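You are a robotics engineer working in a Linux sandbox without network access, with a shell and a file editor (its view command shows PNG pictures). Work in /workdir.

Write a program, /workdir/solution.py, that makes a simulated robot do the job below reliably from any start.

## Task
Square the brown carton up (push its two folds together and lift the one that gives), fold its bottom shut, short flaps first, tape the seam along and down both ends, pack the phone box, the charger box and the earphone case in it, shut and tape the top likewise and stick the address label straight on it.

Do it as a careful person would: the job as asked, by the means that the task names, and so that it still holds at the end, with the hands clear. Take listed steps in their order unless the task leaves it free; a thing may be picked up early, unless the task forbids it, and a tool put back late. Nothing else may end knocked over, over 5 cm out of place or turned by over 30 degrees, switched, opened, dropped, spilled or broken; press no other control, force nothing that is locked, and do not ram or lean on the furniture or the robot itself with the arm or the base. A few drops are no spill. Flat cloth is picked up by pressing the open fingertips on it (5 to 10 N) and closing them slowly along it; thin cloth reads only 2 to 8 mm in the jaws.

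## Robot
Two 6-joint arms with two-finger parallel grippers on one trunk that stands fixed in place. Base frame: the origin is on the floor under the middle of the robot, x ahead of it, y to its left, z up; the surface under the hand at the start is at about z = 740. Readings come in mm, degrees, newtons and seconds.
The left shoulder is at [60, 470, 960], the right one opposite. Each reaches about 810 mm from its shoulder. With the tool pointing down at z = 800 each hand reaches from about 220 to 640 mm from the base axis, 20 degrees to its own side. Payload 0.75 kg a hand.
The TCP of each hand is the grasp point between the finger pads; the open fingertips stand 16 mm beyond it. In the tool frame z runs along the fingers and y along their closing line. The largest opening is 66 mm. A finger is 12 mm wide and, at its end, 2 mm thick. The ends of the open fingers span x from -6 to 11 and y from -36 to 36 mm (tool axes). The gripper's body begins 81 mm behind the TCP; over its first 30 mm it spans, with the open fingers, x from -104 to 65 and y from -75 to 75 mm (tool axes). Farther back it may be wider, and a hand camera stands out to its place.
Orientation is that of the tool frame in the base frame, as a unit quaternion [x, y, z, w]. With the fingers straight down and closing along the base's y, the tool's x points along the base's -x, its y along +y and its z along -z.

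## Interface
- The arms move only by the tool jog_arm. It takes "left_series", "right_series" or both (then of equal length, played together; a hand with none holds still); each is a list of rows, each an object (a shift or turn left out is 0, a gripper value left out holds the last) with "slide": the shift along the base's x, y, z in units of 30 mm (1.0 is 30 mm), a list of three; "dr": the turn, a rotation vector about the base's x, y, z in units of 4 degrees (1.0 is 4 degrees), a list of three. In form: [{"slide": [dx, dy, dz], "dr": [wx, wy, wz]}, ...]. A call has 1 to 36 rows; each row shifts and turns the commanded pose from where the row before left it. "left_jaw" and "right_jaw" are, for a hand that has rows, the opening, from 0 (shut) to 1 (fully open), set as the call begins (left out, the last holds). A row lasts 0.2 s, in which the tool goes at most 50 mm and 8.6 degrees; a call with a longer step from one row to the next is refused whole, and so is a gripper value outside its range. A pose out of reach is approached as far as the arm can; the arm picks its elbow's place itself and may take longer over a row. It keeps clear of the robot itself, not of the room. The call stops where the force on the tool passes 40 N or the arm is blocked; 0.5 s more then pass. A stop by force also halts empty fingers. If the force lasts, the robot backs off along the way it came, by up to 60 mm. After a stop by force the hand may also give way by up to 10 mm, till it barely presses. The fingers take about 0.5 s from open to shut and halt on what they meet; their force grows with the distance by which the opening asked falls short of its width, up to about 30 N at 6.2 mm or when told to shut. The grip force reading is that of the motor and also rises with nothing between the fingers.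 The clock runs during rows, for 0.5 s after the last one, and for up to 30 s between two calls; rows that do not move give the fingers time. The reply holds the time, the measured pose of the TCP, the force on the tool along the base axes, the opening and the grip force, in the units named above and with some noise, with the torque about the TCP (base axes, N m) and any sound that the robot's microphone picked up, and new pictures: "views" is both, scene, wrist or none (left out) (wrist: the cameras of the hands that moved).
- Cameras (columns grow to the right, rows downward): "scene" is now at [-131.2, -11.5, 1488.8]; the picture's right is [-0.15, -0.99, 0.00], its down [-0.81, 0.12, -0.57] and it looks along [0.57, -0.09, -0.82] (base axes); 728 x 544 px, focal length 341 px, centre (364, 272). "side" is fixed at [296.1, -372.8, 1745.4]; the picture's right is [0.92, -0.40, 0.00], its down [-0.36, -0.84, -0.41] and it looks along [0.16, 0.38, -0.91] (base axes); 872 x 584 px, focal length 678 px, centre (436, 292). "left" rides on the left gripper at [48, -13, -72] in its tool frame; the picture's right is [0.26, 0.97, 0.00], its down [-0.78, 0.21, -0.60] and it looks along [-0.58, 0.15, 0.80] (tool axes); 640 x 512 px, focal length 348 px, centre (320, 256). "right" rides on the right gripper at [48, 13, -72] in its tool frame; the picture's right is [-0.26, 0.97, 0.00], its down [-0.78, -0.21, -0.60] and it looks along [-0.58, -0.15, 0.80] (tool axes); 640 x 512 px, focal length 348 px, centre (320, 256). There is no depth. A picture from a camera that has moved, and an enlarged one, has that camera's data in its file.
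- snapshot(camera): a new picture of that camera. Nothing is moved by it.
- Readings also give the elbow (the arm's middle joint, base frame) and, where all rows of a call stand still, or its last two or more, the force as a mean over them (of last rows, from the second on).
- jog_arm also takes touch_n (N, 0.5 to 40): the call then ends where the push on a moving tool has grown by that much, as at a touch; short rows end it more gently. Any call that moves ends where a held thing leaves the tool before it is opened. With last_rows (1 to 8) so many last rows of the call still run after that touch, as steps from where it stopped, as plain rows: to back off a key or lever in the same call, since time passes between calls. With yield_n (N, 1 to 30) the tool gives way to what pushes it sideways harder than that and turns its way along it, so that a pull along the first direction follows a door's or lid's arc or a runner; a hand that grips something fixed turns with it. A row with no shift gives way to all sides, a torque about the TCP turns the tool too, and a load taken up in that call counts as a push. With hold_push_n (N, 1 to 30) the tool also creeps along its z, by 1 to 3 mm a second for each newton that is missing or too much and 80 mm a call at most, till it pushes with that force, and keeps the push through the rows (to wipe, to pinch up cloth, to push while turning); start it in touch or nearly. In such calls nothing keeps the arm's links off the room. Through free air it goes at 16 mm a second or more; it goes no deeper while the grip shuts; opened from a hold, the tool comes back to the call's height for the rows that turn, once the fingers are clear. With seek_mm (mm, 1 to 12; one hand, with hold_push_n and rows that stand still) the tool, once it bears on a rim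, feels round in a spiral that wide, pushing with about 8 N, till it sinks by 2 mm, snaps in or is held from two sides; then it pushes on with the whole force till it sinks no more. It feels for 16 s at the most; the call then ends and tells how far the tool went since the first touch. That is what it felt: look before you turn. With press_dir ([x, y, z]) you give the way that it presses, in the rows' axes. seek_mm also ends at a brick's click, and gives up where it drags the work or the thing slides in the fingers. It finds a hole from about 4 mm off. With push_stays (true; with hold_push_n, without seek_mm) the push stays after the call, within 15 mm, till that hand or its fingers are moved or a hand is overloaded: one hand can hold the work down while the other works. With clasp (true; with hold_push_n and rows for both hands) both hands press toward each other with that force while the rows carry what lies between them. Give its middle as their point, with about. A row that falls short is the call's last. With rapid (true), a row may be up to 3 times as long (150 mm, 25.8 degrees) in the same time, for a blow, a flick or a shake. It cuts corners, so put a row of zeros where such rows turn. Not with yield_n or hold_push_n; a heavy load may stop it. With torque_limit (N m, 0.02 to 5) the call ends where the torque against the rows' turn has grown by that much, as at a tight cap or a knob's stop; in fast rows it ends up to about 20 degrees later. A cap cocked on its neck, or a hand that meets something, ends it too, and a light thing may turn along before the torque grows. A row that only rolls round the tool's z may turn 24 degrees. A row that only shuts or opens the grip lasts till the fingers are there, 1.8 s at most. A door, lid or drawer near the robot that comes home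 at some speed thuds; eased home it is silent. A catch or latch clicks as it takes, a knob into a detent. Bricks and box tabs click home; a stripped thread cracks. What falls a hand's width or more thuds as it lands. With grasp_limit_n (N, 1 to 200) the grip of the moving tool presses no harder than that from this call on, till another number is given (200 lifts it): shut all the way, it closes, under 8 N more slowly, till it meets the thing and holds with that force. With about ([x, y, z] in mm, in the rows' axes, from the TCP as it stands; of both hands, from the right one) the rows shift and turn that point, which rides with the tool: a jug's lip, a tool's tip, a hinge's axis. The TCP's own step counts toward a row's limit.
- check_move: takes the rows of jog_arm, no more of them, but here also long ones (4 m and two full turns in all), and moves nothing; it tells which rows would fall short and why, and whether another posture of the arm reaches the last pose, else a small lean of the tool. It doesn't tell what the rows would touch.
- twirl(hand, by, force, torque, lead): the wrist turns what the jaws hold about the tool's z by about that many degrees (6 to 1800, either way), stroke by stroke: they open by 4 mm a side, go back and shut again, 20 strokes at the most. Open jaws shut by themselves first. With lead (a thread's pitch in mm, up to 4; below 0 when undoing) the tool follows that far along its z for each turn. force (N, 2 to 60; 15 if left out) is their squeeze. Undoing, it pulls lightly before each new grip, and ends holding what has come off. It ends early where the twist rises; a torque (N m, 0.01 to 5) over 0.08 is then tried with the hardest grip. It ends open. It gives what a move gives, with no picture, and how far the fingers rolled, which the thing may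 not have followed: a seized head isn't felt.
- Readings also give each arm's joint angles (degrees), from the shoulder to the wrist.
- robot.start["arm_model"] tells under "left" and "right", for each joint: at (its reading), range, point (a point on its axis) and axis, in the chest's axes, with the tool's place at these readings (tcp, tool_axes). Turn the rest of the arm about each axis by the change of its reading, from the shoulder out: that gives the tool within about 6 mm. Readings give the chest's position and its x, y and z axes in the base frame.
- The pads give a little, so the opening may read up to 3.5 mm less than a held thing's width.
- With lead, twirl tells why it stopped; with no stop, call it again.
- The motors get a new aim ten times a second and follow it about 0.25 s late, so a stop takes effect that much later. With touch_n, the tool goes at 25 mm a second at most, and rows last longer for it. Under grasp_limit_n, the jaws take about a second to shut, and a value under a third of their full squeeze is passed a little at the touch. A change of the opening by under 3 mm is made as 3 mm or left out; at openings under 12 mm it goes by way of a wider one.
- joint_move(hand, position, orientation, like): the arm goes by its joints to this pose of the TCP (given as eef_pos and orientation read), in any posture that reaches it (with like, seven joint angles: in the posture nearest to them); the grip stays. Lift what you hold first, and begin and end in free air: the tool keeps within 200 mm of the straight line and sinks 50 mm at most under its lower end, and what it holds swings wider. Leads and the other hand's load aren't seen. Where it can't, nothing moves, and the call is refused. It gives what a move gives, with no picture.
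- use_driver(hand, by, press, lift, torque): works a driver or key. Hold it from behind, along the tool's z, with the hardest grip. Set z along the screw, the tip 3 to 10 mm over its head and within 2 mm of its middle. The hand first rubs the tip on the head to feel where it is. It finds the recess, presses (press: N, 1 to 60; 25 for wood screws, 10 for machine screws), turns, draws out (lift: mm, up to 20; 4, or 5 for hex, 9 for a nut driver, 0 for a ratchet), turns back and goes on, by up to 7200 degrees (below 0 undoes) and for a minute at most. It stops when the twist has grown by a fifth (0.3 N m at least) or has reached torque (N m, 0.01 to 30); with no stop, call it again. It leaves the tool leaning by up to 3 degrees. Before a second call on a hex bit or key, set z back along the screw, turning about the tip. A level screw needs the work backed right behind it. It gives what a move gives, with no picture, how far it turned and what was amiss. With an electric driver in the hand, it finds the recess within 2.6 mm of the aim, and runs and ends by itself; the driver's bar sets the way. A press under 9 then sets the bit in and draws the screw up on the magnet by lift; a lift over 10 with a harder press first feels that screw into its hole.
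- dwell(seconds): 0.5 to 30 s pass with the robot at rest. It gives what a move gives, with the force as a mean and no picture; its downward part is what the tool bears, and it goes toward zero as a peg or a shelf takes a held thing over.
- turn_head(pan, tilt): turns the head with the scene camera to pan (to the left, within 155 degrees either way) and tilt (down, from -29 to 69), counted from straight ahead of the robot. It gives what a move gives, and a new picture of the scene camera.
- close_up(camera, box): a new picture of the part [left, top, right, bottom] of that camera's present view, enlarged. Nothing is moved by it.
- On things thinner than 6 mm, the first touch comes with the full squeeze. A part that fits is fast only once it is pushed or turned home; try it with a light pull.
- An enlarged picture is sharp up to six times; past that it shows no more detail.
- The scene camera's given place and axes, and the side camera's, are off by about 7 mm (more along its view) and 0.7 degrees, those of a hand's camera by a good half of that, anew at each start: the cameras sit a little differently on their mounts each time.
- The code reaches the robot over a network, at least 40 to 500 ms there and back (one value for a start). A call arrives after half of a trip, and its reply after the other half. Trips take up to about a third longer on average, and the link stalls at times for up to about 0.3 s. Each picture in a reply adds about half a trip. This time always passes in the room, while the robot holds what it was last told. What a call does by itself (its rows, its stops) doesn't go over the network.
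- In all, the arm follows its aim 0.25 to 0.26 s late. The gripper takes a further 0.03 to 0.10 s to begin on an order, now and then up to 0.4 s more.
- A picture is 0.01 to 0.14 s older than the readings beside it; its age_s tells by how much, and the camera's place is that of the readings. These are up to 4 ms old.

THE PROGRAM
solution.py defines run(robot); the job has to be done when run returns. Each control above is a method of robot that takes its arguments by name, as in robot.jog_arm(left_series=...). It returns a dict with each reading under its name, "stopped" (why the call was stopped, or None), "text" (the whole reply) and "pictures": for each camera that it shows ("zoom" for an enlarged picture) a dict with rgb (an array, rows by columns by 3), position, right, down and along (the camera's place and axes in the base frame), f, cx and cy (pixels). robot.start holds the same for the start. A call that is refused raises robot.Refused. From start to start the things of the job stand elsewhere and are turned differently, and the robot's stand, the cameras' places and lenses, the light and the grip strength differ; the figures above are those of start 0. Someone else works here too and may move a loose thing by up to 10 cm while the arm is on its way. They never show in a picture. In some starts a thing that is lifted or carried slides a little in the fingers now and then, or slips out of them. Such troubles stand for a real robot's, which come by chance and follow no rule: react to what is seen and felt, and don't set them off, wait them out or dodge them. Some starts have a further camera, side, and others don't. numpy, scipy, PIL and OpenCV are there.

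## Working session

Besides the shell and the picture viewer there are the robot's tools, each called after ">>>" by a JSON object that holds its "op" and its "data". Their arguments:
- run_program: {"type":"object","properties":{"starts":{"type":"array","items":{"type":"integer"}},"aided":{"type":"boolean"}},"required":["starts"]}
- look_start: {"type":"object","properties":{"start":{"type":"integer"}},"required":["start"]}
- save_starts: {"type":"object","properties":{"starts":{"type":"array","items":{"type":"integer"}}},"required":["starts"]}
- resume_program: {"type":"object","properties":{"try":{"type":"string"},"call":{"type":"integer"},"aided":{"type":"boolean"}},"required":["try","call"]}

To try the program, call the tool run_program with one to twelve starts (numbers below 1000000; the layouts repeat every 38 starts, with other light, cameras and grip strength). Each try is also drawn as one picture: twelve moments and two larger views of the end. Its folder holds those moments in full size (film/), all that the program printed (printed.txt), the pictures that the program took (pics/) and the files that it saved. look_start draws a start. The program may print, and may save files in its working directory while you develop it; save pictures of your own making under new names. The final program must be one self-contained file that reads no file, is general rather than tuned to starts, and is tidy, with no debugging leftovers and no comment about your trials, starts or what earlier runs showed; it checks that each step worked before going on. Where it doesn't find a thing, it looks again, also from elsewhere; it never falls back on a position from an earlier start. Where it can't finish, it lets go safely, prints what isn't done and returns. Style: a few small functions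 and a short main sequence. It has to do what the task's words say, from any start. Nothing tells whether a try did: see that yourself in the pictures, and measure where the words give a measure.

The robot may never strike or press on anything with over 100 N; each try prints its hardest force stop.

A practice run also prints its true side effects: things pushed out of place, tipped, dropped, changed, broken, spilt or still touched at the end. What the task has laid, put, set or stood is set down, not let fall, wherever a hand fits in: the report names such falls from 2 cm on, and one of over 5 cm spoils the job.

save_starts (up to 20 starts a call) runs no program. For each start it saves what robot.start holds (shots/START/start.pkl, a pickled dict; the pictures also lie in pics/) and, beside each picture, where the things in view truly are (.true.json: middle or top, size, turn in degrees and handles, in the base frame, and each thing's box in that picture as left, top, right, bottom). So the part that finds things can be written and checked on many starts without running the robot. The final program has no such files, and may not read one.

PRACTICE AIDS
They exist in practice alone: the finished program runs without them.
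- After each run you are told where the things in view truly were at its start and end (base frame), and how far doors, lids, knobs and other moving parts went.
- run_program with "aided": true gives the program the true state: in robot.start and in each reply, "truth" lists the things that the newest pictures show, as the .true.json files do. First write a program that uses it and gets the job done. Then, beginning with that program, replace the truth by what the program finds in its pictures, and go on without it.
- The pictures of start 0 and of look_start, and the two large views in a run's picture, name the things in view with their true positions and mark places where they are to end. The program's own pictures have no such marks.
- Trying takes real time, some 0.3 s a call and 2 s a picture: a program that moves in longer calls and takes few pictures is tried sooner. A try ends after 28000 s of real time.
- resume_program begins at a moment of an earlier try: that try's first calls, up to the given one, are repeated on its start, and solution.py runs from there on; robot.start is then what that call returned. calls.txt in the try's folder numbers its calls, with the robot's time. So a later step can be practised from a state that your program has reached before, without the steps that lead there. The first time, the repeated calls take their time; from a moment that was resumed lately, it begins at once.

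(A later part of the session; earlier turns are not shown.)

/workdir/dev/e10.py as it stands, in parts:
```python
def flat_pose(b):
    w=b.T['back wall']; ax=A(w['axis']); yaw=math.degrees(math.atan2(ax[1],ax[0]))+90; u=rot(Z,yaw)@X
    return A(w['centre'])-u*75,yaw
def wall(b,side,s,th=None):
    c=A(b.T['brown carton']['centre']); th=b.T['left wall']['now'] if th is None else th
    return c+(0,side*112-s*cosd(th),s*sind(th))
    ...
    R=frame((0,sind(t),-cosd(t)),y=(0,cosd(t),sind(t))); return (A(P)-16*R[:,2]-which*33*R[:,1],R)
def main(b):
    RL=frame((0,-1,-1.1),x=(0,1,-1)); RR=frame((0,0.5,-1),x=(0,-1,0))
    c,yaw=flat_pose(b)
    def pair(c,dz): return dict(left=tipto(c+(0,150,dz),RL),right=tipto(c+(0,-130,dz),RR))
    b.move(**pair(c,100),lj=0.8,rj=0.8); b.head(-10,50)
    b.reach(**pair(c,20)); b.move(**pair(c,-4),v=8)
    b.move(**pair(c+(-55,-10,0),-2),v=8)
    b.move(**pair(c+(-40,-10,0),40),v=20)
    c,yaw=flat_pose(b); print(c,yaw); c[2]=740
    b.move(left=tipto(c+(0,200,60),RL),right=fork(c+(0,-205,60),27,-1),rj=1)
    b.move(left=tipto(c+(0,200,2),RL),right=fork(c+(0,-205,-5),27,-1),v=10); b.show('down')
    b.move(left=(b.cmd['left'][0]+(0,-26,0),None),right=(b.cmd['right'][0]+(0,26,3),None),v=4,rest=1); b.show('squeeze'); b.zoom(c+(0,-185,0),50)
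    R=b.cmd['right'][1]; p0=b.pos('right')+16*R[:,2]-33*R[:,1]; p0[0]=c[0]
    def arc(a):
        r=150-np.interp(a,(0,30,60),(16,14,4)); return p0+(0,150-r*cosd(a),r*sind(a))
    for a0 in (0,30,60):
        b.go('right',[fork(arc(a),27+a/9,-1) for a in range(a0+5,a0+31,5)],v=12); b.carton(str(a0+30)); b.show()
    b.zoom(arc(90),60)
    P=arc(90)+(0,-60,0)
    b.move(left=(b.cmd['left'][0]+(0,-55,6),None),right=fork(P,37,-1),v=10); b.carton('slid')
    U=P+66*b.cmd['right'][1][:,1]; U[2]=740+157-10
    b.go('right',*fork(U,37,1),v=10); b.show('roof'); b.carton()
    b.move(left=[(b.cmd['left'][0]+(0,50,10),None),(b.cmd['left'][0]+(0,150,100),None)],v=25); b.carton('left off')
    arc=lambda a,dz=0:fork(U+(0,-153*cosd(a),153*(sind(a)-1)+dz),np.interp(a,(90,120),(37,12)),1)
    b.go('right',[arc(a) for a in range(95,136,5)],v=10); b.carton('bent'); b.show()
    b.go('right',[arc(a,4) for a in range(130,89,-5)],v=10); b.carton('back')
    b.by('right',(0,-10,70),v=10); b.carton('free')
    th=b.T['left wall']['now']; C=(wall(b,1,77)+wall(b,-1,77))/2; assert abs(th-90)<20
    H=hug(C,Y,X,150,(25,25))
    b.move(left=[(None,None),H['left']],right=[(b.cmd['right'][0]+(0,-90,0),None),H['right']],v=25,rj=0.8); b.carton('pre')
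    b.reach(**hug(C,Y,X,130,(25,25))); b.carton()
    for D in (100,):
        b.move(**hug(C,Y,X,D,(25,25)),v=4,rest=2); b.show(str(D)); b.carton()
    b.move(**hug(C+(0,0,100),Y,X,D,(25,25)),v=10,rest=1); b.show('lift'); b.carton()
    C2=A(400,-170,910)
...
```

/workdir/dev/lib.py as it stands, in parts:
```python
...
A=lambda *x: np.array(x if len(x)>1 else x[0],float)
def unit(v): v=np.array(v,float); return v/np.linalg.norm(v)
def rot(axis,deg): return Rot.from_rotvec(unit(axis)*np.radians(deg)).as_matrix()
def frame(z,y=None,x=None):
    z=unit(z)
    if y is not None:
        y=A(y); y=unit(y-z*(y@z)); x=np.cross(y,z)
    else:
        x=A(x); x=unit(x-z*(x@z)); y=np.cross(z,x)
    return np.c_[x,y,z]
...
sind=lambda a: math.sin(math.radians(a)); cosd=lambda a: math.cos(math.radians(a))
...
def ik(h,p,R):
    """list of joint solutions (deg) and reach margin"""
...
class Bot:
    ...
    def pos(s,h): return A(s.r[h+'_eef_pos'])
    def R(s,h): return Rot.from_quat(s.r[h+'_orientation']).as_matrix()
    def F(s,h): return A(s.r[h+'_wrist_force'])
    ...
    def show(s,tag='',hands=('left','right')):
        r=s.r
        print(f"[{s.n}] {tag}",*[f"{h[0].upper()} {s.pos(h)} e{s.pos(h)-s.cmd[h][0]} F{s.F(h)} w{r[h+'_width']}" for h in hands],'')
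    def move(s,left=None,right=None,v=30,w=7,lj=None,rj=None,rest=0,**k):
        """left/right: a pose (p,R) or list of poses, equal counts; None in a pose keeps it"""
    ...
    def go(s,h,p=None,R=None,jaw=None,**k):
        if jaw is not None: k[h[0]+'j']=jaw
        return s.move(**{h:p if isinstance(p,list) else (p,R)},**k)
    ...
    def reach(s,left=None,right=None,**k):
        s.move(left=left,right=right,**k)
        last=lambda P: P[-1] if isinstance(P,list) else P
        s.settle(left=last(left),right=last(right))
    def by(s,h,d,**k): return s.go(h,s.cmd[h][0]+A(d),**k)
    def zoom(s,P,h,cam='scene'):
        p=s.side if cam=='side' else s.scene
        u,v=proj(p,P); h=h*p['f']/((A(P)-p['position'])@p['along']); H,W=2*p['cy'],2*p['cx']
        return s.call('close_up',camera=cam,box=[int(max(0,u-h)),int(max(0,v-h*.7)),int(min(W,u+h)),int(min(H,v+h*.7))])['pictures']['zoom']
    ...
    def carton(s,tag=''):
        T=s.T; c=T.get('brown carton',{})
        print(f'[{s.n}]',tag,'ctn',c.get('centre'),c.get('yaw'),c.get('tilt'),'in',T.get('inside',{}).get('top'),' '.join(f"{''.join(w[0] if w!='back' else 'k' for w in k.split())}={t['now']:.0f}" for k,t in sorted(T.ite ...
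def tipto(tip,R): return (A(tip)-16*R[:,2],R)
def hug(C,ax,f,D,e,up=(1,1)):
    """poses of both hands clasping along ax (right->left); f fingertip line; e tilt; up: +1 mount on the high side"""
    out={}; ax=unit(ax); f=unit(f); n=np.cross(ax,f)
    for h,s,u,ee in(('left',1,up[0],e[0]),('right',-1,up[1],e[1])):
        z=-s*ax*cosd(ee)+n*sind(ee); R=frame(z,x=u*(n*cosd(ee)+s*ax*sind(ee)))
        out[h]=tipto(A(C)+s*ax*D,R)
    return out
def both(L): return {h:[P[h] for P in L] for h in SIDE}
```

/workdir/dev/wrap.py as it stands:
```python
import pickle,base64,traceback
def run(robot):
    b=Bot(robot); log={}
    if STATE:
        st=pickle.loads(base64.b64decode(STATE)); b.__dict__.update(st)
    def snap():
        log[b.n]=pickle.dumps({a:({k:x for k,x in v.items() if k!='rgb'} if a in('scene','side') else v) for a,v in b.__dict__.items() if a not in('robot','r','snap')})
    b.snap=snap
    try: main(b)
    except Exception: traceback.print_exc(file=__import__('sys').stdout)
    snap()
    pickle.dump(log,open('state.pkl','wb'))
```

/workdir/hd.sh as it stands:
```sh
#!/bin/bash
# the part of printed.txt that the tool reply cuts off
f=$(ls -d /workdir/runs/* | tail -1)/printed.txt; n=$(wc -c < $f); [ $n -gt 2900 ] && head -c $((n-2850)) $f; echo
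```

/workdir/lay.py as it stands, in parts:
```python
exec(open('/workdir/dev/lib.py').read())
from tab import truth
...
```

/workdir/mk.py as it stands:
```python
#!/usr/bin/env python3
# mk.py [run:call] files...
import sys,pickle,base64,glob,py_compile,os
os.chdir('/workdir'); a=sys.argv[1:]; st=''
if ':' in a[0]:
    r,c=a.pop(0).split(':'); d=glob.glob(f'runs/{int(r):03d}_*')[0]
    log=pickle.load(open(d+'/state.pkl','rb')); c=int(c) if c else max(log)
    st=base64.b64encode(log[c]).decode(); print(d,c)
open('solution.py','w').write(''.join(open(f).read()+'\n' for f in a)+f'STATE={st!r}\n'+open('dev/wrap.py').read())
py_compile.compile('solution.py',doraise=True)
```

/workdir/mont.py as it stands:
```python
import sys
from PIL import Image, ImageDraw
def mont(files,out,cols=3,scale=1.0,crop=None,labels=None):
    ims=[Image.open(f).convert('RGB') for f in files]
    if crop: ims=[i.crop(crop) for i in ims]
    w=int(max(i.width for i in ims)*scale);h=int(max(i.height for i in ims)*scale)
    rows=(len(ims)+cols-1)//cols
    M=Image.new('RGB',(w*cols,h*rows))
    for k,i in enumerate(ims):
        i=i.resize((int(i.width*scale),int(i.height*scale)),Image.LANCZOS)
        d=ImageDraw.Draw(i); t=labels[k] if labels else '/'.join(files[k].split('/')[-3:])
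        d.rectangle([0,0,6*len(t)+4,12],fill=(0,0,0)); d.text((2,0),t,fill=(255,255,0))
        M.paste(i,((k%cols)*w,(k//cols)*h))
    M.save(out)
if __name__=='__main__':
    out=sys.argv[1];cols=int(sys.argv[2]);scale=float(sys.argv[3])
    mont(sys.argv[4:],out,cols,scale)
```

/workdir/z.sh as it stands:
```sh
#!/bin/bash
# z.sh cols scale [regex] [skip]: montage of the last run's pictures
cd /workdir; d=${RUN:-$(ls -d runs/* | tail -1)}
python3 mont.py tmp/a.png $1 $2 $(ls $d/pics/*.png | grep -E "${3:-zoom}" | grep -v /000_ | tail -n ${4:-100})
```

View /workdir/tmp/a.png

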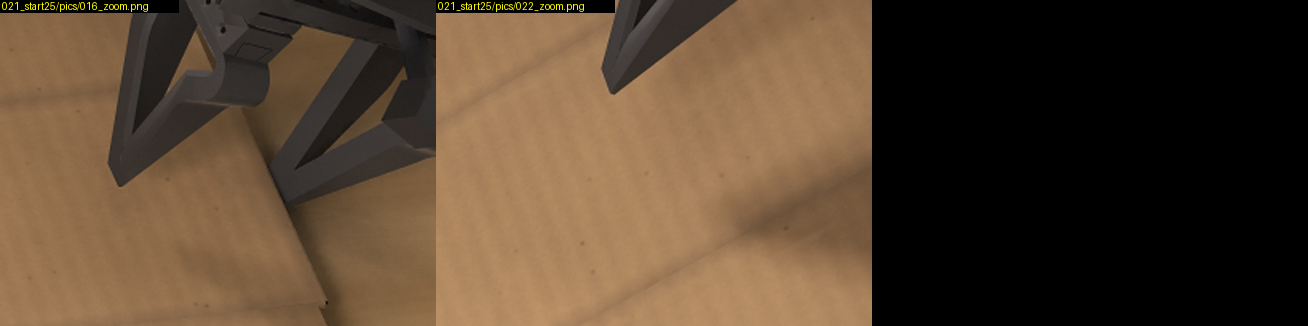

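```bash
cd /workdir; python3 - <<'E'
s=open('dev/e10.py').read()
a=s.index("    b.move(left=tipto(c+(0,200,60)"); e=s.index("    b.by('right',(0,-10,70)")
s=s[:a]+"""    b.move(left=tipto(c+(0,212,60),RL),right=tipto(c+(0,-207,60),RR))
    b.move(left=tipto(c+(0,212,2),RL),right=tipto(c+(0,-207,-4),RR),v=10); b.show('down')
    b.move(left=(b.cmd['left'][0]+(0,-36,0),None),right=(b.cmd['right'][0]+(0,26,0),None),v=4,rest=1); b.show('squeeze')
    p0=b.pos('right'); p0[0]=c[0]
    def arc(a):
        r=152-np.interp(a,(0,30,60),(16,16,8)); return (p0+(0,152-r*cosd(a),r*sind(a)),RR)
    for a0 in (0,30,60):
        b.go('right',[arc(a) for a in range(a0+5,a0+31,5)],v=12); b.carton(str(a0+30)); b.show()
    tip=lambda P,R,k:(A(P)-16*R[:,2]-k*27*R[:,1],R)
    Pa=arc(90)[0]+16*RR[:,2]+27*RR[:,1]
    R1=RR@rot(Z,-50); print(R1[:,1]*54)
    R2=rot(Z,50)@RR@rot(X,-10); print(R2[:,1]*54)
    b.go('right',[tip(Pa,RR@rot(Z,a),1) for a in(-10,-20,-30,-40,-50)],w=5); b.carton('rolled'); b.show(); b.zoom(Pa,60)
    U=Pa-54*R2[:,1]; U[2]=Pa[2]-2
    b.go('right',*tip(U,R2,-1),w=4); b.carton('roof'); b.show(); b.zoom(Pa,60)
    b.move(left=[(b.cmd['left'][0]+(0,50,10),None),(b.cmd['left'][0]+(0,150,100),None)],v=25); b.carton('left off')
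    arc=lambda a,dz=0:tip(U+(0,-153*cosd(a),153*(sind(a)-1)+dz),R2,-1)
    b.go('right',[arc(a) for a in range(95,136,5)],v=10); b.carton('bent'); b.show()
    b.go('right',[arc(a,4) for a in range(130,89,-5)],v=10); b.carton('back')
"""+s[e:]
open('dev/e10.py','w').write(s)
exec(open('dev/lib.py').read())
RR=frame((0,0.5,-1),x=(0,-1,0))
print(-54*(RR@rot(Z,-50))[:,1], -54*(rot(Z,50)@RR@rot(X,-10))[:,1], -54*(rot(Z,50)@RR@rot(X,10))[:,1])
E
```

```text
[34.7 37.  18.5] [31.  43.4 -8.4] [37.4 38.   8.4]
```

```bash
cd /workdir; sed -i 's/U\[2\]=Pa\[2\]-2/U[2]=Pa[2]+2/; s/; print(R[12]\[:,1\]\*54)//' dev/e10.py; ./mk.py 21:9 dev/lib.py dev/g.py dev/e10.py; cat runs/021_start25/calls.txt | head -12;  ./mk.py dev/lib.py dev/g.py dev/e10.py
```

```text
runs/021_start25 9
1 3.6 s jog_arm
2 5.1 s turn_head
3 6.9 s jog_arm
4 8.0 s jog_arm
5 9.1 s jog_arm
6 10.1 s jog_arm
7 11.8 s jog_arm
8 14.1 s jog_arm
9 15.6 s jog_arm
10 19.1 s jog_arm
11 21.4 s jog_arm
12 23.9 s jog_arm
```

>>> {"op": "run_program", "data": {"starts": [25], "aided": true}}

```text
start 25: the program ran to its end; ended at 80 s after 35 calls; force stops 0; side effects: post carton left is still touched; picture: runs/022_start25/film.png
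truly, at the start (base frame, mm): brown carton middle [430.0, -145.0, 742.0], turned -90.0 degrees; phone box middle [320.0, 80.0, 757.0], turned -88.0 degrees; brown carton inside top [388.0, -145.0, 818.0], turned -90.0 degrees; charger box middle [396.0, 152.0, 757.0], turned 4.0 degrees; earphone case middle [604.0, -40.0, 752.0], turned -114.0 degrees; address label middle [585.0, 80.0, 815.0], turned -90.0 degrees; brown carton back wall middle [430.0, -295.0, 751.0], turned to 178.0 degrees (shut 90.0, open 0.0); brown carton back top flap middle [516.0, -295.0, 751.0], turned to 0.0 degrees (shut 90.0, open 0.0); brown carton back bottom flap middle [344.0, -295.0, 751.0], turned to 0.0 degrees (shut 90.0, open 0.0); brown carton front top flap middle [516.0, -145.0, 742.0], turned to 0.0 degrees (shut 90.0, open 0.0); brown carton left wall middle [430.0, -110.0, 748.0], turned to 2.0 degrees (shut 90.0, open 0.0); brown carton left top flap middle [512.0, -110.0, 748.0], turned to 0.0 degrees (shut 90.0, open 0.0); brown carton front bottom flap middle [344.0, -145.0, 742.0], turned to 0.0 degrees (shut 90.0, open 0.0); brown carton left bottom flap middle [348.0, -110.0, 748.0], turned to 0.0 degrees (shut 90.0, open 0.0); blue tape gun middle [464.0, -543.0, 769.0], turned 5.0 degrees; yellow test lead middle [325.0, 336.0, 743.0]
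truly, at the end (base frame, mm): brown carton middle [386.0, -48.0, 742.0], turned -86.0 degrees; phone box middle [306.0, 129.0, 757.0], turned -88.0 degrees; brown carton inside top [344.0, -51.0, 818.0], turned -86.0 degrees; charger box middle [396.0, 152.0, 757.0], turned 4.0 degrees; earphone case middle [604.0, -40.0, 752.0], turned -114.0 degrees; address label middle [585.0, 80.0, 815.0], turned -90.0 degrees; brown carton left wall middle [382.0, 7.0, 795.0], turned to 41.3 degrees (shut 90.0, open 0.0); brown carton left top flap middle [464.0, 13.0, 795.0], turned to 0.0 degrees (shut 90.0, open 0.0); brown carton left bottom flap middle [299.0, 0.0, 795.0], turned to 0.0 degrees (shut 90.0, open 0.0); brown carton front top flap middle [472.0, -42.0, 742.0], turned to 0.2 degrees (shut 90.0, open 0.0); brown carton right wall middle [398.0, -215.0, 792.0], turned to 41.3 degrees (shut 90.0, open 0.0); brown carton front bottom flap middle [300.0, -55.0, 742.0], turned to 0.3 degrees (shut 90.0, open 0.0); brown carton back wall middle [394.0, -160.0, 845.0], turned to 138.7 degrees (shut 90.0, open 0.0); brown carton right bottom flap middle [316.0, -221.0, 792.0], turned to -0.0 degrees (shut 90.0, open 0.0); brown carton right top flap middle [480.0, -209.0, 792.0], turned to -0.0 degrees (shut 90.0, open 0.0); brown carton back top flap middle [480.0, -154.0, 845.0], turned to 0.1 degrees (shut 90.0, open 0.0)
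truly, parts that move: brown carton back wall turns from 90 (shut) to 0 (open) degrees: 178 at the start, 45 to 178 on the way, 138.7 at the end; brown carton back top flap turns from 90 (shut) to 0 (open) degrees: 0 at the start, 0 to 0.1 on the way, 0.1 at the end; brown carton back bottom flap turns from 90 (shut) to 0 (open) degrees: 0 at the start, 0 to 0.1 on the way, 0.1 at the end; brown carton front top flap turns from 90 (shut) to 0 (open) degrees: 0 at the start, 0 to 0.2 on the way, 0.2 at the end; brown carton left wall turns from 90 (shut) to 0 (open) degrees: 2 at the start, 2 to 135 on the way, 41.3 at the end; brown carton left top flap turns from 90 (shut) to 0 (open) degrees: 0 at the start, 0 to 0 on the way, 0 at the end; brown carton front bottom flap turns from 90 (shut) to 0 (open) degrees: 0 at the start, 0 to 0.3 on the way, 0.3 at the end; brown carton left bottom flap turns from 90 (shut) to 0 (open) degrees: 0 at the start, 0 to 0 on the way, 0 at the end
0] kw=125 lw=55
[14]  L [395.3 -30.4 762. ] e[9.8 7.9 8.2] F[-3.3  9.3 12.1] w52.8 R [ 384.1 -362.4  879.4] e[-1.4 -6.4 -2.2] F[ 0.4 -3.2 -5.3] w52.8 
[15] 90 ctn [396.0, -157.0, 742.0] -91.0 0 in [354.0, -156.0, 818.0] kw=94 lw=86
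[15]  L [396.2 -30.2 761.6] e[10.7  8.1  7.8] F[-3.   8.1 11.6] w53.2 R [ 385.8 -288.1  907.2] e[ 0.3 -4.1  6.3] F[-4.9 -4.1  4.7] w52.8 
[16] rolled ctn [395.0, -158.0, 744.0] -92.0 1 in [353.0, -155.0, 821.0] kw=89 lw=91
[16]  L [397.4 -30.3 762.3] e[11.9  8.   8.5] F[-3.9 10.7  9.7] w53.2 R [ 385.4 -287.9  905.9] e[  9.5 -22.4  -4.2] F[ 7.6 -9.2 -2.1] w51.8 
[18] roof ctn [396.0, -158.0, 742.0] -91.0 0 in [354.0, -158.0, 818.0] kw=86 lw=94 rw=94
[18]  L [400.3 -28.7 763.1] e[14.8  9.6  9.3] F[-3.2 10.9 11.5] w52.8 R [ 390.3 -281.1  911.5] e[  9.1 -23.6   4.6] F[ -8.2 -13.3   5.6] w51.4 
[20] left off ctn [392.0, -149.0, 742.0] -91.0 0 in [350.0, -149.0, 818.0] kw=80 lw=100 rw=100
[21] bent ctn [393.0, -122.0, 742.0] -91.0 0 in [351.0, -121.0, 818.0] kw=45 lw=135 rw=135
[21]  L [381.4 114.  847.7] e[-4.1  2.3 -6.1] F[ 6.5 -3.6 -5.2] w52.8 R [ 381.8 -154.8  865.8] e[ 0.6 -5.5  3.7] F[-9.2 -7.   3.1] w52.8 
[22] back ctn [393.0, -119.0, 742.0] -91.0 0 in [351.0, -118.0, 818.0] kw=89 lw=91 rw=91
[23] free ctn [393.0, -119.0, 742.0] -91.0 0 in [351.0, -118.0, 818.0] kw=100 lw=80 rw=80
[24] pre ctn [393.0, -119.0, 742.0] -91.0 0 in [351.0, -118.0, 818.0] kw=100 lw=80 rw=80
[27]  ctn [393.0, -119.0, 742.0] -91.0 0 in [351.0, -118.0, 818.0] kw=100 lw=80 rw=80
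[28] 100 L [394.  -11.1 823. ] e[ 1.   7.3 -1.5] F[-5.4  6.5  4.7] w52.8 R [ 390.4 -250.3  823.7] e[-2.6 -2.9 -0.8] F[ 2.1 -1.9 -7.5] w52.8 
[28]  ctn [397.0, -116.0, 771.0] -89.0 15 in [355.0, -97.0, 845.0] kw=125 lw=55 rw=55
[29] lift L [393.4 -14.  906.4] e[  0.4   4.4 -18.1] F[ 0.9  0.9 -6.8] w52.8 R [ 390.7 -248.9  921.3] e[-2.3 -1.5 -3.2] F[ 1.1  0.  -7.4] w52.8 
[29]  ctn [398.0, -104.0, 780.0] -88.0 21 in [355.0, -78.0, 852.0] kw=123 lw=57 rw=57
[30] rolled L [402.2 -51.7 912.9] e[1.5 2.3 2.9] F[ 0.8 -1.3  2.6] w52.8 R [ 401.6 -283.4  916. ] e[0.9 2.6 6. ] F[2.3 0.  2.4] w52.8 
[30]  ctn [393.0, -106.0, 742.0] -86.0 0 in [351.0, -109.0, 818.0] kw=118 lw=62 rw=62
[32] down L [399.9 -52.6 863.2] e[-0.7  1.4  1.2] F[-5.4  4.2  6.3] w52.8 R [ 399.7 -283.7  868. ] e[-0.9  2.3  6. ] F[-5.3  0.   4.5] w52.8 
[32]  ctn [388.0, -59.0, 742.0] -86.0 0 in [346.0, -62.0, 818.0] kw=146 lw=34 rw=62
[33] free ctn [386.0, -48.0, 742.0] -86.0 0 in [344.0, -51.0, 818.0] kw=139 lw=41 rw=62
```

```bash
cd /workdir; ./hd.sh;  ./z.sh 3 0.6 'zoom|left'
```

```text
[ 385.5 -225.   751. ] 268.8542371618249
[11] down L [387.2 -10.  774.8] e[ 1.7 -7.7 21. ] F[-2.8  0.8 16.7] w53.2 R [ 382.7 -438.2  756.8] e[-2.8  1.   6.5] F[-3.5 -1.   6.5] w52.8 
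[12] squeeze L [389.5 -34.2 761.8] e[4.  4.1 8. ] F[-6.5  9.1 11. ] w52.8 R [ 384.6 
```

View /workdir/tmp/a.png

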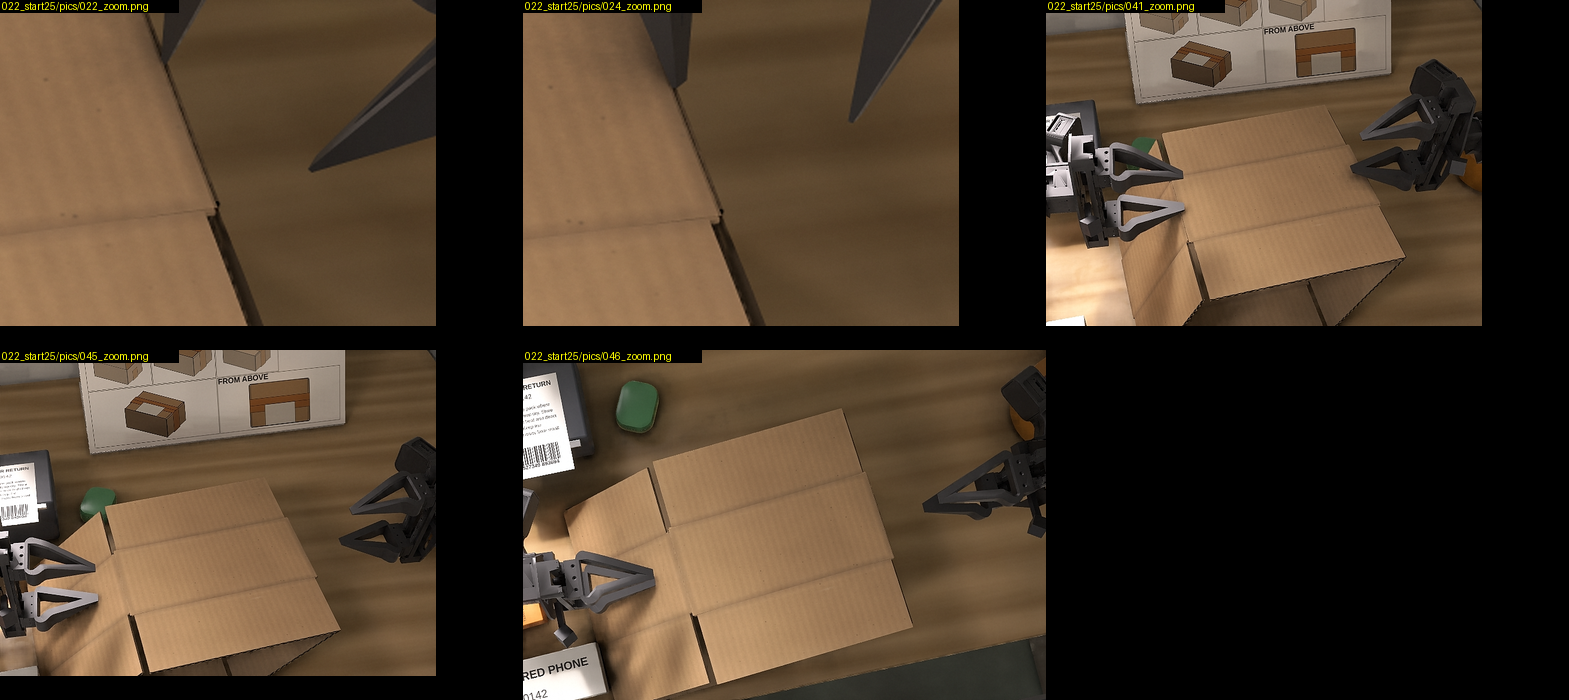

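```bash
cd /workdir
python3 - <<'E'
s=open('dev/lib.py').read()
a=s.index('def hug'); e=s.index('def both')
s=s[:a]+'''def hug(C,ax,f,D,e,up=(1,1),roll=(0,0)):
    """poses of both hands clasping along ax (right->left); f fingertip line; e tilt; up: +1 mount on the high side"""
    out={}; ax=unit(ax)
    for h,s,u,ee,ro in(('left',1,up[0],e[0],roll[0]),('right',-1,up[1],e[1],roll[1])):
        n=np.cross(ax,rot(ax,ro)@unit(f))
        z=-s*ax*cosd(ee)+n*sind(ee); R=frame(z,x=u*(n*cosd(ee)+s*ax*sind(ee)))
        out[h]=tipto(A(C)+s*ax*D,R)
    return out
'''+s[e:]
open('dev/lib.py','w').write(s)
s=open('dev/e10.py').read()
a=s.index("    b.move(left=tipto(c+(0,212,60)")
s=s[:a]+"""    tip=lambda P,R,k:(A(P)-16*R[:,2]-k*27*R[:,1],R)
    R1=RR@rot(Z,-45); R2=rot(Z,45)@RR@rot(X,-10)
    b.move(left=tipto(c+(0,205,60),RL),right=tip(c+(-10,-207,60),R1,1))
    b.move(left=tipto(c+(0,205,2),RL),right=tip(c+(-10,-207,-4),R1,1),v=10); b.show('down')
    b.move(left=(b.cmd['left'][0]+(0,-30,0),None),right=(b.cmd['right'][0]+(0,26,0),None),v=4,rest=1); b.show('squeeze')
    p0=b.pos('right')+16*R1[:,2]+27*R1[:,1]; p0[0]=c[0]-10
    def arc(a):
        r=152-np.interp(a,(0,30,60),(16,16,8)); return p0+(0,152-r*cosd(a),r*sind(a))
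    for a0 in (0,30,60):
        b.go('right',[tip(arc(a),R1,1) for a in range(a0+5,a0+31,5)],v=12); b.carton(str(a0+30))
    b.show()
    Pa=arc(90)+(0,-50,0)
    b.move(left=(b.cmd['left'][0]+(0,-45,6),None),right=tip(Pa,R1,1),v=10); b.carton('slid')
    U=Pa-54*R2[:,1]; U[2]=Pa[2]+2
    b.go('right',*tip(U,R2,-1),w=4); b.carton('roof'); b.show(); b.zoom(Pa,60)
    b.move(left=[(b.cmd['left'][0]+(0,50,10),None),(b.cmd['left'][0]+(0,150,100),None)],v=25); b.carton('left off')
    arc=lambda a,dz=0:tip(U+(0,-153*cosd(a),153*(sind(a)-1)+dz),R2,-1)
    b.go('right',[arc(a) for a in range(95,131,5)],v=10); b.carton('bent'); b.show()
    b.go('right',[arc(a,4) for a in range(130,89,-5)],v=10); b.carton('back')
    b.by('right',(0,0,60),v=10); b.carton('free')
    th=b.T['left wall']['now']; C=(wall(b,1,105)+wall(b,-1,105))/2; assert abs(th-90)<20
    H=lambda C,a,D:hug(C,Y,rot(Y,a)@X,D,(25-a/4,0),roll=(0,-90))
    P=H(C,0,150)
    b.move(left=[(None,None),P['left']],right=[(b.cmd['right'][0]+(0,-110,0),None),P['right']],v=25,rj=1); b.carton('pre')
    b.reach(**H(C,0,130)); b.carton(); D=100
    b.move(**H(C,0,D),v=4,rest=2); b.show(str(D)); b.carton()
    b.move(**H(C+(0,0,90),0,D),v=10,rest=1); b.show('lift'); b.carton()
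    C2=A(430,-170,910)
    b.move(**both([H(C+(0,0,90)+(C2-C-(0,0,90))*a/90,a,D) for a in range(10,91,10)]),w=5,rest=1); b.show('rolled'); b.carton()
    b.zoom(C2,250)
    b.move(**H((430,-170,862),90,D),v=6,rest=1); b.show('down'); b.carton()
    b.move(**H((430,-170,866),90,150),v=6,rest=1); b.carton('free')
    b.zoom(C2,250);b.zoom(C2,250,'side')
"""
open('dev/e10.py','w').write(s)
exec(open('dev/lib.py').read())
for a in (0,45,90):
  P=hug((400,-170,850),Y,rot(Y,a)@X,110,(25-a/4,0),roll=(0,-90)); print(P['right'][1][:,0],[ik(h,*P[h])[0][0] for h in P])
E
./mk.py dev/lib.py dev/g.py dev/e10.py
```

```text
[ 1.  0. -0.] [array([  44.5,   43.3,   87.4,   98.3,   40.8, -124.2]), array([ -4.4,  43.6, 118.8,  85.8,  91.3, 107.6])]
[ 0.7  0.  -0.7] [array([ 40.4,  53.1,  80.2, 104.7,  61.3, -88.6]), array([ -4.4,  43.6, 118.8,  85.8,  91.3, 152.6])]
[ 0.  0. -1.] [array([ 42. ,  55.1,  85.7, 122.5,  66.3, -57.8]), array([  -4.4,   43.6,  118.8,   85.8,   91.3, -162.4])]
```

>>> {"op": "run_program", "data": {"starts": [25], "aided": true}}

```text
start 25: the program ran to its end; ended at 31 s after 15 calls; force stops 0; side effects: post carton left is still touched; post carton right is still touched; picture: runs/023_start25/film.png
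truly, at the start (base frame, mm): brown carton middle [430.0, -145.0, 742.0], turned -90.0 degrees; phone box middle [320.0, 80.0, 757.0], turned -88.0 degrees; brown carton inside top [388.0, -145.0, 818.0], turned -90.0 degrees; charger box middle [396.0, 152.0, 757.0], turned 4.0 degrees; earphone case middle [604.0, -40.0, 752.0], turned -114.0 degrees; address label middle [585.0, 80.0, 815.0], turned -90.0 degrees; brown carton back wall middle [430.0, -295.0, 751.0], turned to 178.0 degrees (shut 90.0, open 0.0); brown carton back top flap middle [516.0, -295.0, 751.0], turned to 0.0 degrees (shut 90.0, open 0.0); brown carton back bottom flap middle [344.0, -295.0, 751.0], turned to 0.0 degrees (shut 90.0, open 0.0); brown carton front top flap middle [516.0, -145.0, 742.0], turned to 0.0 degrees (shut 90.0, open 0.0); brown carton left wall middle [430.0, -110.0, 748.0], turned to 2.0 degrees (shut 90.0, open 0.0); brown carton left top flap middle [512.0, -110.0, 748.0], turned to 0.0 degrees (shut 90.0, open 0.0); brown carton front bottom flap middle [344.0, -145.0, 742.0], turned to 0.0 degrees (shut 90.0, open 0.0); brown carton left bottom flap middle [348.0, -110.0, 748.0], turned to 0.0 degrees (shut 90.0, open 0.0); blue tape gun middle [464.0, -543.0, 769.0], turned 5.0 degrees; yellow test lead middle [325.0, 336.0, 743.0]
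truly, at the end (base frame, mm): brown carton middle [405.0, -141.0, 784.0], turned -91.0 degrees; phone box middle [325.0, 80.0, 757.0], turned -86.0 degrees; brown carton inside top [364.0, -110.0, 855.0], turned -91.0 degrees; charger box middle [396.0, 152.0, 757.0], turned 4.0 degrees; earphone case middle [604.0, -40.0, 752.0], turned -114.0 degrees; address label middle [585.0, 80.0, 815.0], turned -90.0 degrees; brown carton right wall middle [402.0, -310.0, 858.0], turned to 2.0 degrees (shut 90.0, open 0.0); brown carton left wall middle [406.0, -106.0, 777.0], turned to 2.0 degrees (shut 90.0, open 0.0); brown carton right top flap middle [485.0, -312.0, 858.0], turned to -0.0 degrees (shut 90.0, open 0.0); brown carton back wall middle [403.0, -275.0, 851.0], turned to 178.0 degrees (shut 90.0, open 0.0); brown carton left bottom flap middle [323.0, -104.0, 777.0], turned to 0.0 degrees (shut 90.0, open 0.0); brown carton left top flap middle [488.0, -107.0, 777.0], turned to 0.0 degrees (shut 90.0, open 0.0); brown carton back top flap middle [489.0, -277.0, 851.0], turned to 0.0 degrees (shut 90.0, open 0.0); brown carton front bottom flap middle [319.0, -139.0, 784.0], turned to 0.0 degrees (shut 90.0, open 0.0); brown carton back bottom flap middle [317.0, -274.0, 851.0], turned to 0.0 degrees (shut 90.0, open 0.0); brown carton front top flap middle [491.0, -142.0, 784.0], turned to 0.0 degrees (shut 90.0, open 0.0)
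truly, parts that move: brown carton back wall turns from 90 (shut) to 0 (open) degrees: 178 at the start, 178 to 178 on the way, 178 at the end; brown carton back top flap turns from 90 (shut) to 0 (open) degrees: 0 at the start, 0 to 0 on the way, 0 at the end; brown carton back bottom flap turns from 90 (shut) to 0 (open) degrees: 0 at the start, 0 to 0 on the way, 0 at the end; brown carton front top flap turns from 90 (shut) to 0 (open) degrees: 0 at the start, 0 to 0 on the way, 0 at the end; brown carton left wall turns from 90 (shut) to 0 (open) degrees: 2 at the start, 2 to 2 on the way, 2 at the end; brown carton left top flap turns from 90 (shut) to 0 (open) degrees: 0 at the start, 0 to 0 on the way, 0 at the end; brown carton front bottom flap turns from 90 (shut) to 0 (open) degrees: 0 at the start, 0 to 0 on the way, 0 at the end; brown carton left bottom flap turns from 90 (shut) to 0 (open) degrees: 0 at the start, 0 to 0 on the way, 0 at the end
[ 389.7 -224.   751. ] 269.42706130231653
[11] down L [389.7 -14.3 771.6] e[-0.  -6.1 17.8] F[-2.1  1.9 15.8] w53.2 R [ 398.  -419.6  765.2] e[-0.8  1.5  6.4] F[-2.4 -0.6  5.8] w52.8 
[12] squeeze L [394.8 -35.1 762.3] e[5.1 3.1 8.5] F[-6.5 10.9 12.9] w53.2 R [ 399.9 -419.1  764.8] e[  1.1 -24.    6. ] F[ -2.8 -15.2  13. ] w54.2 
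[13] 30 ctn [393.0, -155.0, 761.0] -92.0 10 in [351.0, -139.0, 837.0] kw=178 lw=2
[14] 60 ctn [397.0, -147.0, 780.0] -92.0 20 in [356.0, -119.0, 852.0] kw=178 lw=2
STOP 15 stopped in row 7 (right hand): the arm was blocked (hand on something outside); the comman
[15]  L [405.8 -26.6 762.7] e[16.1 11.6  8.9] F[-2.7  2.3  1.7] w52.8 R [ 416.7 -367.9  902.7] e[0. 0. 0.] F[ 1.8 -0.4  1.9] w53.2 
[15]  ctn [405.0, -141.0, 784.0] -91.0 23 in [364.0, -110.0, 855.0] kw=178 lw=2
Traceback (most recent call last):
  File "solution.py", line 224, in run
    try: main(b)
         ~~~~^^^
  File "solution.py", line 190, in main
    b.go('right',[tip(arc(a),R1,1) for a in range(a0+5,a0+31,5)],v=12); b.carton(str(a0+30))
    ~~~~^^^^^^^^^^^^^^^^^^^^^^^^^^^^^^^^^^^^^^^^^^^^^^^^^^^^^^^^^^^^^^
  File "solution.py", line 105, in go
    return s.move(**{h:p if isinstance(p,list) else (p,R)},**k)
           ~~~~~~^^^^^^^^^^^^^^^^^^^^^^^^^^^^^^^^^^^^^^^^^^^^^^
  File "solution.py", line 100, in move
    if 'touch_n' not in k and 'torque_limit' not in k: s.show(); s.carton(); raise RuntimeError('stop')
                                                                             ^^^^^^^^^^^^^^^^^^^^^^^^^^
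RuntimeError: stop
```

```bash
cd /workdir; ./hd.sh;  ./z.sh 4 0.6 'zoom|left'
```

```text
Traceback (most recent call last):
  File "/workdir/mont.py", line 17, in <module>
    mont(sys.argv[4:],out,cols,scale)
    ~~~~^^^^^^^^^^^^^^^^^^^^^^^^^^^^^
  File "/workdir/mont.py", line 6, in mont
    w=int(max(i.width for i in ims)*scale);h=int(max(i.height for i in ims)*scale)
          ~~~^^^^^^^^^^^^^^^^^^^^^^
ValueError: max() iterable argument is empty
```

View /workdir/tmp/a.png

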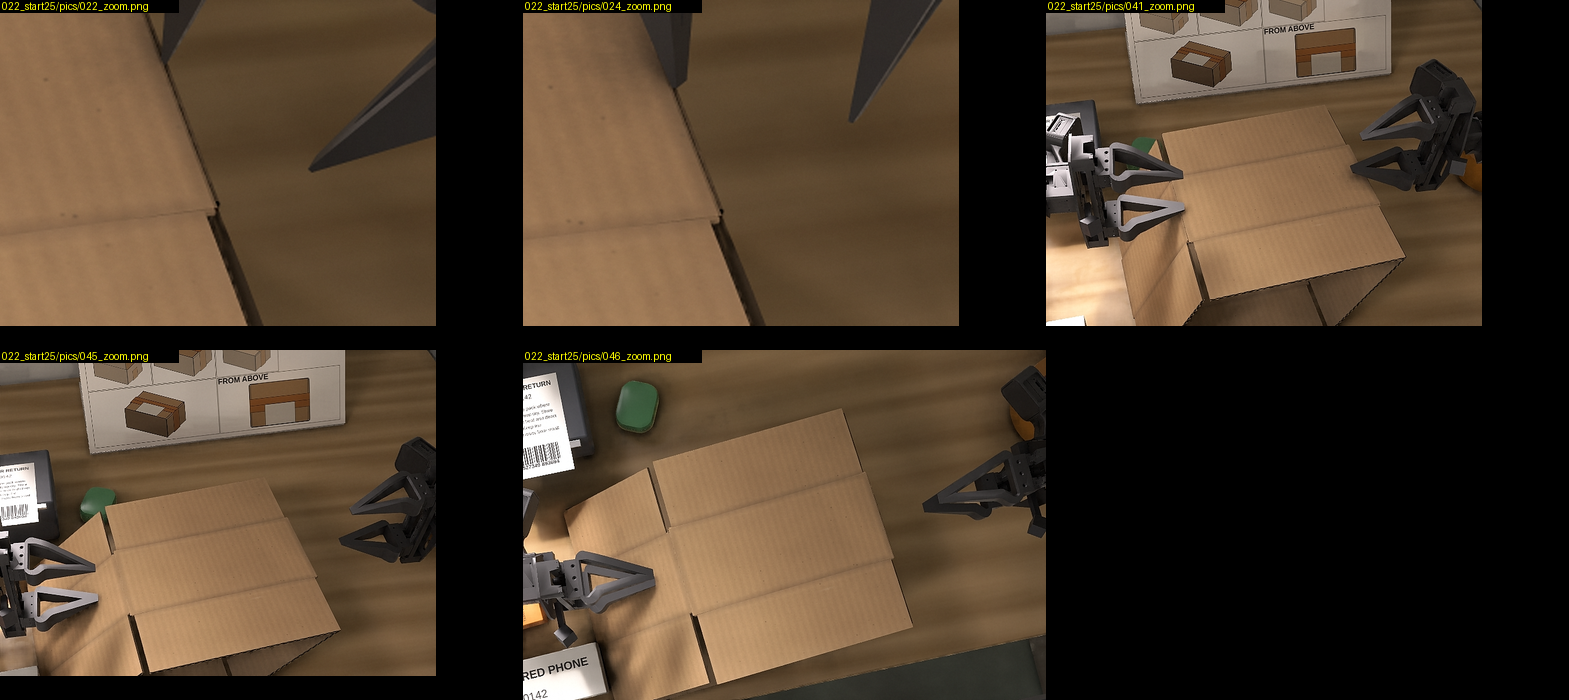

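```bash
cd /workdir; python3 - <<'E'
s=open('dev/e10.py').read()
a=s.index("def main")
open('dev/c.py','w').write(s[:a])
E
cat > dev/e11.py <<'E'
def main(b):
    for tl,tr in ((35,27),(35,40),(35,12),(20,27),(20,40),(8,35),(20,12),(35,50)):
        c,yaw=flat_pose(b); c[2]=740
        RL=frame((0,-sind(tl),-cosd(tl)),x=(0,1,-1)); RR=frame((0,sind(tr),-cosd(tr)),x=(0,-1,-1))
        b.move(left=tipto(c+(0,205,40),RL),right=tipto(c+(0,-207,40),RR))
        b.move(left=tipto(c+(0,205,1),RL),right=tipto(c+(0,-207,-2),RR),v=15)
        zs=(b.pos('left')[2],b.pos('right')[2])
        b.move(left=(b.cmd['left'][0]+(0,-24,0),None),right=(b.cmd['right'][0]+(0,24,0),None),v=8)
        out=[]
        for i in range(9):
            b.move(left=(b.cmd['left'][0]+(0,-3,0),None),right=(b.cmd['right'][0]+(0,3,12 if i<5 else 3),None),v=6)
            th=b.T['left wall']['now']; out.append(f"{-b.F('right')[1]:.0f}N/{b.T['brown carton']['tilt']}/{th:.0f}")
            if th>8 or b.F('right')[1]<-26: break
        print(tl,tr,zs,*out)
        b.by('right',(0,-18,-min(i+1,5)*10),v=10)
        b.move(left=(b.cmd['left'][0]+(0,40,20),None),right=(b.cmd['right'][0]+(0,-50,10),None),v=20)
E
./mk.py 23:9 dev/lib.py dev/c.py dev/e11.py
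```

```text
runs/023_start25 9
```

>>> {"op": "resume_program", "data": {"try": "runs/023_start25", "call": 9, "aided": true}}

```text
start 25: the program ran to its end; ended at 52 s after 26 calls; force stops 1, the hardest at 40 N; side effects: post carton right is still touched; post carton back is still touched; post carton left is still touched; picture: runs/024_start25/film.png
truly, at the start (base frame, mm): brown carton middle [430.0, -145.0, 742.0], turned -90.0 degrees; phone box middle [320.0, 80.0, 757.0], turned -88.0 degrees; brown carton inside top [388.0, -145.0, 818.0], turned -90.0 degrees; charger box middle [396.0, 152.0, 757.0], turned 4.0 degrees; earphone case middle [604.0, -40.0, 752.0], turned -114.0 degrees; address label middle [585.0, 80.0, 815.0], turned -90.0 degrees; brown carton back wall middle [430.0, -295.0, 751.0], turned to 178.0 degrees (shut 90.0, open 0.0); brown carton back top flap middle [516.0, -295.0, 751.0], turned to 0.0 degrees (shut 90.0, open 0.0); brown carton back bottom flap middle [344.0, -295.0, 751.0], turned to 0.0 degrees (shut 90.0, open 0.0); brown carton front top flap middle [516.0, -145.0, 742.0], turned to 0.0 degrees (shut 90.0, open 0.0); brown carton left wall middle [430.0, -110.0, 748.0], turned to 2.0 degrees (shut 90.0, open 0.0); brown carton left top flap middle [512.0, -110.0, 748.0], turned to 0.0 degrees (shut 90.0, open 0.0); brown carton front bottom flap middle [344.0, -145.0, 742.0], turned to 0.0 degrees (shut 90.0, open 0.0); brown carton left bottom flap middle [348.0, -110.0, 748.0], turned to 0.0 degrees (shut 90.0, open 0.0); blue tape gun middle [464.0, -543.0, 769.0], turned 5.0 degrees; yellow test lead middle [325.0, 336.0, 743.0]
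truly, at the end (base frame, mm): brown carton middle [413.0, -160.0, 761.0], turned -91.0 degrees; phone box middle [318.0, 83.0, 757.0], turned -89.0 degrees; brown carton inside top [371.0, -146.0, 836.0], turned -91.0 degrees; charger box middle [396.0, 152.0, 757.0], turned 4.0 degrees; earphone case middle [604.0, -40.0, 752.0], turned -114.0 degrees; address label middle [585.0, 80.0, 815.0], turned -90.0 degrees; brown carton left wall middle [413.0, -124.0, 761.0], turned to 2.2 degrees (shut 90.0, open 0.0); brown carton right wall middle [409.0, -342.0, 796.0], turned to 2.2 degrees (shut 90.0, open 0.0); brown carton left top flap middle [496.0, -126.0, 761.0], turned to 0.0 degrees (shut 90.0, open 0.0); brown carton right top flap middle [491.0, -343.0, 795.0], turned to -0.0 degrees (shut 90.0, open 0.0); brown carton right bottom flap middle [327.0, -340.0, 795.0], turned to -0.0 degrees (shut 90.0, open 0.0); brown carton back wall middle [410.0, -306.0, 796.0], turned to 177.9 degrees (shut 90.0, open 0.0); brown carton left bottom flap middle [331.0, -123.0, 761.0], turned to 0.0 degrees (shut 90.0, open 0.0); brown carton front top flap middle [499.0, -162.0, 761.0], turned to 0.0 degrees (shut 90.0, open 0.0); blue tape gun middle [464.0, -543.0, 769.0], turned 5.0 degrees; brown carton back top flap middle [496.0, -308.0, 796.0], turned to 0.1 degrees (shut 90.0, open 0.0)
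truly, parts that move: brown carton back wall turns from 90 (shut) to 0 (open) degrees: 178 at the start, 177.9 to 178 on the way, 177.9 at the end; brown carton back top flap turns from 90 (shut) to 0 (open) degrees: 0 at the start, 0 to 0.1 on the way, 0.1 at the end; brown carton back bottom flap turns from 90 (shut) to 0 (open) degrees: 0 at the start, 0 to 0.1 on the way, 0.1 at the end; brown carton front top flap turns from 90 (shut) to 0 (open) degrees: 0 at the start, 0 to 0 on the way, 0 at the end; brown carton left wall turns from 90 (shut) to 0 (open) degrees: 2 at the start, 2 to 2.2 on the way, 2.2 at the end; brown carton left top flap turns from 90 (shut) to 0 (open) degrees: 0 at the start, 0 to 0 on the way, 0 at the end; brown carton front bottom flap turns from 90 (shut) to 0 (open) degrees: 0 at the start, 0 to 0 on the way, 0 at the end; brown carton left bottom flap turns from 90 (shut) to 0 (open) degrees: 0 at the start, 0 to 0 on the way, 0 at the end
35 27 (np.float64(768.4), np.float64(757.7)) 7N/0/2 8N/2/2 10N/4/2 11N/6/2 12N/8/2 14N/8/2 16N/9/2 18N/9/2 20N/10/2
STOP 35 stopped in row 1 (left hand): the force on the tool passed its limit at 40 N (the readings
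[35]  L [427.6 -40.7 762.5] e[0. 0. 0.] F[-1.3  2.2  2.1] w52.8 R [ 405.6 -428.7  821.6] e[0. 0. 0.] F[ 1.8 -1.3  0.6] w52.8 
[35]  ctn [413.0, -160.0, 761.0] -91.0 10 in [371.0, -146.0, 836.0] kw=178 lw=2
Traceback (most recent call last):
  File "solution.py", line 172, in run
    try: main(b)
         ~~~~^^^
  File "solution.py", line 156, in main
    b.move(left=(b.cmd['left'][0]+(0,-3,0),None),right=(b.cmd['right'][0]+(0,3,12 if i<5 else 3),None),v=6)
    ~~~~~~^^^^^^^^^^^^^^^^^^^^^^^^^^^^^^^^^^^^^^^^^^^^^^^^^^^^^^^^^^^^^^^^^^^^^^^^^^^^^^^^^^^^^^^^^^^^^^^^^
  File "solution.py", line 100, in move
    if 'touch_n' not in k and 'torque_limit' not in k: s.show(); s.carton(); raise RuntimeError('stop')
                                                                             ^^^^^^^^^^^^^^^^^^^^^^^^^^
RuntimeError: stop
```

```bash
cd /workdir; cat > dev/e11.py <<'E'
def main(b):
    tip=lambda P,R,k:(A(P)-16*R[:,2]-k*27*R[:,1],R)
    for tl,tr,ro in ((33,30,0),(33,30,25),(33,30,45),(25,30,25),(33,15,0),(33,30,25)):
        c,yaw=flat_pose(b); c[2]=740
        RL=frame((0,-sind(tl),-cosd(tl)),x=(-1,0,0)); RR=frame((0,sind(tr),-cosd(tr)),x=(0,-1,-1))@rot(Z,-ro)
        pr=c+(-20 if ro==0 else 0,-207,0)
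        b.move(left=tipto(c+(0,205,40),RL),right=tip(pr+(0,0,40),RR,1),lj=0)
        b.move(left=tipto(c+(0,205,-1),RL),right=tip(pr+(0,0,-2),RR,1),v=15)
        zs=A(b.pos('left')[2],b.pos('right')[2])
        b.move(left=(b.cmd['left'][0]+(0,-22,0),None),right=(b.cmd['right'][0]+(0,22,0),None),v=8)
        out=[]
        for i in range(9):
            b.move(left=(b.cmd['left'][0]+(0,-2,0),None),right=(b.cmd['right'][0]+(0,4,12 if i<5 else 6),None),v=6)
            th=b.T['left wall']['now']; out.append(f"{-b.F('right')[1]:.0f}N/{b.T['brown carton']['tilt']}/{th:.0f}")
            if th>8 or np.linalg.norm(b.F('left'))>32: break
        print(tl,tr,ro,zs,*out); b.show()
        b.by('right',(0,-22,-min(i+1,5)*10),v=10)
        b.move(left=(b.cmd['left'][0]+(0,40,20),None),right=(b.cmd['right'][0]+(0,-50,10),None),v=20); b.carton()
E
./mk.py 23:9 dev/lib.py dev/c.py dev/e11.py
```

```text
runs/023_start25 9
```

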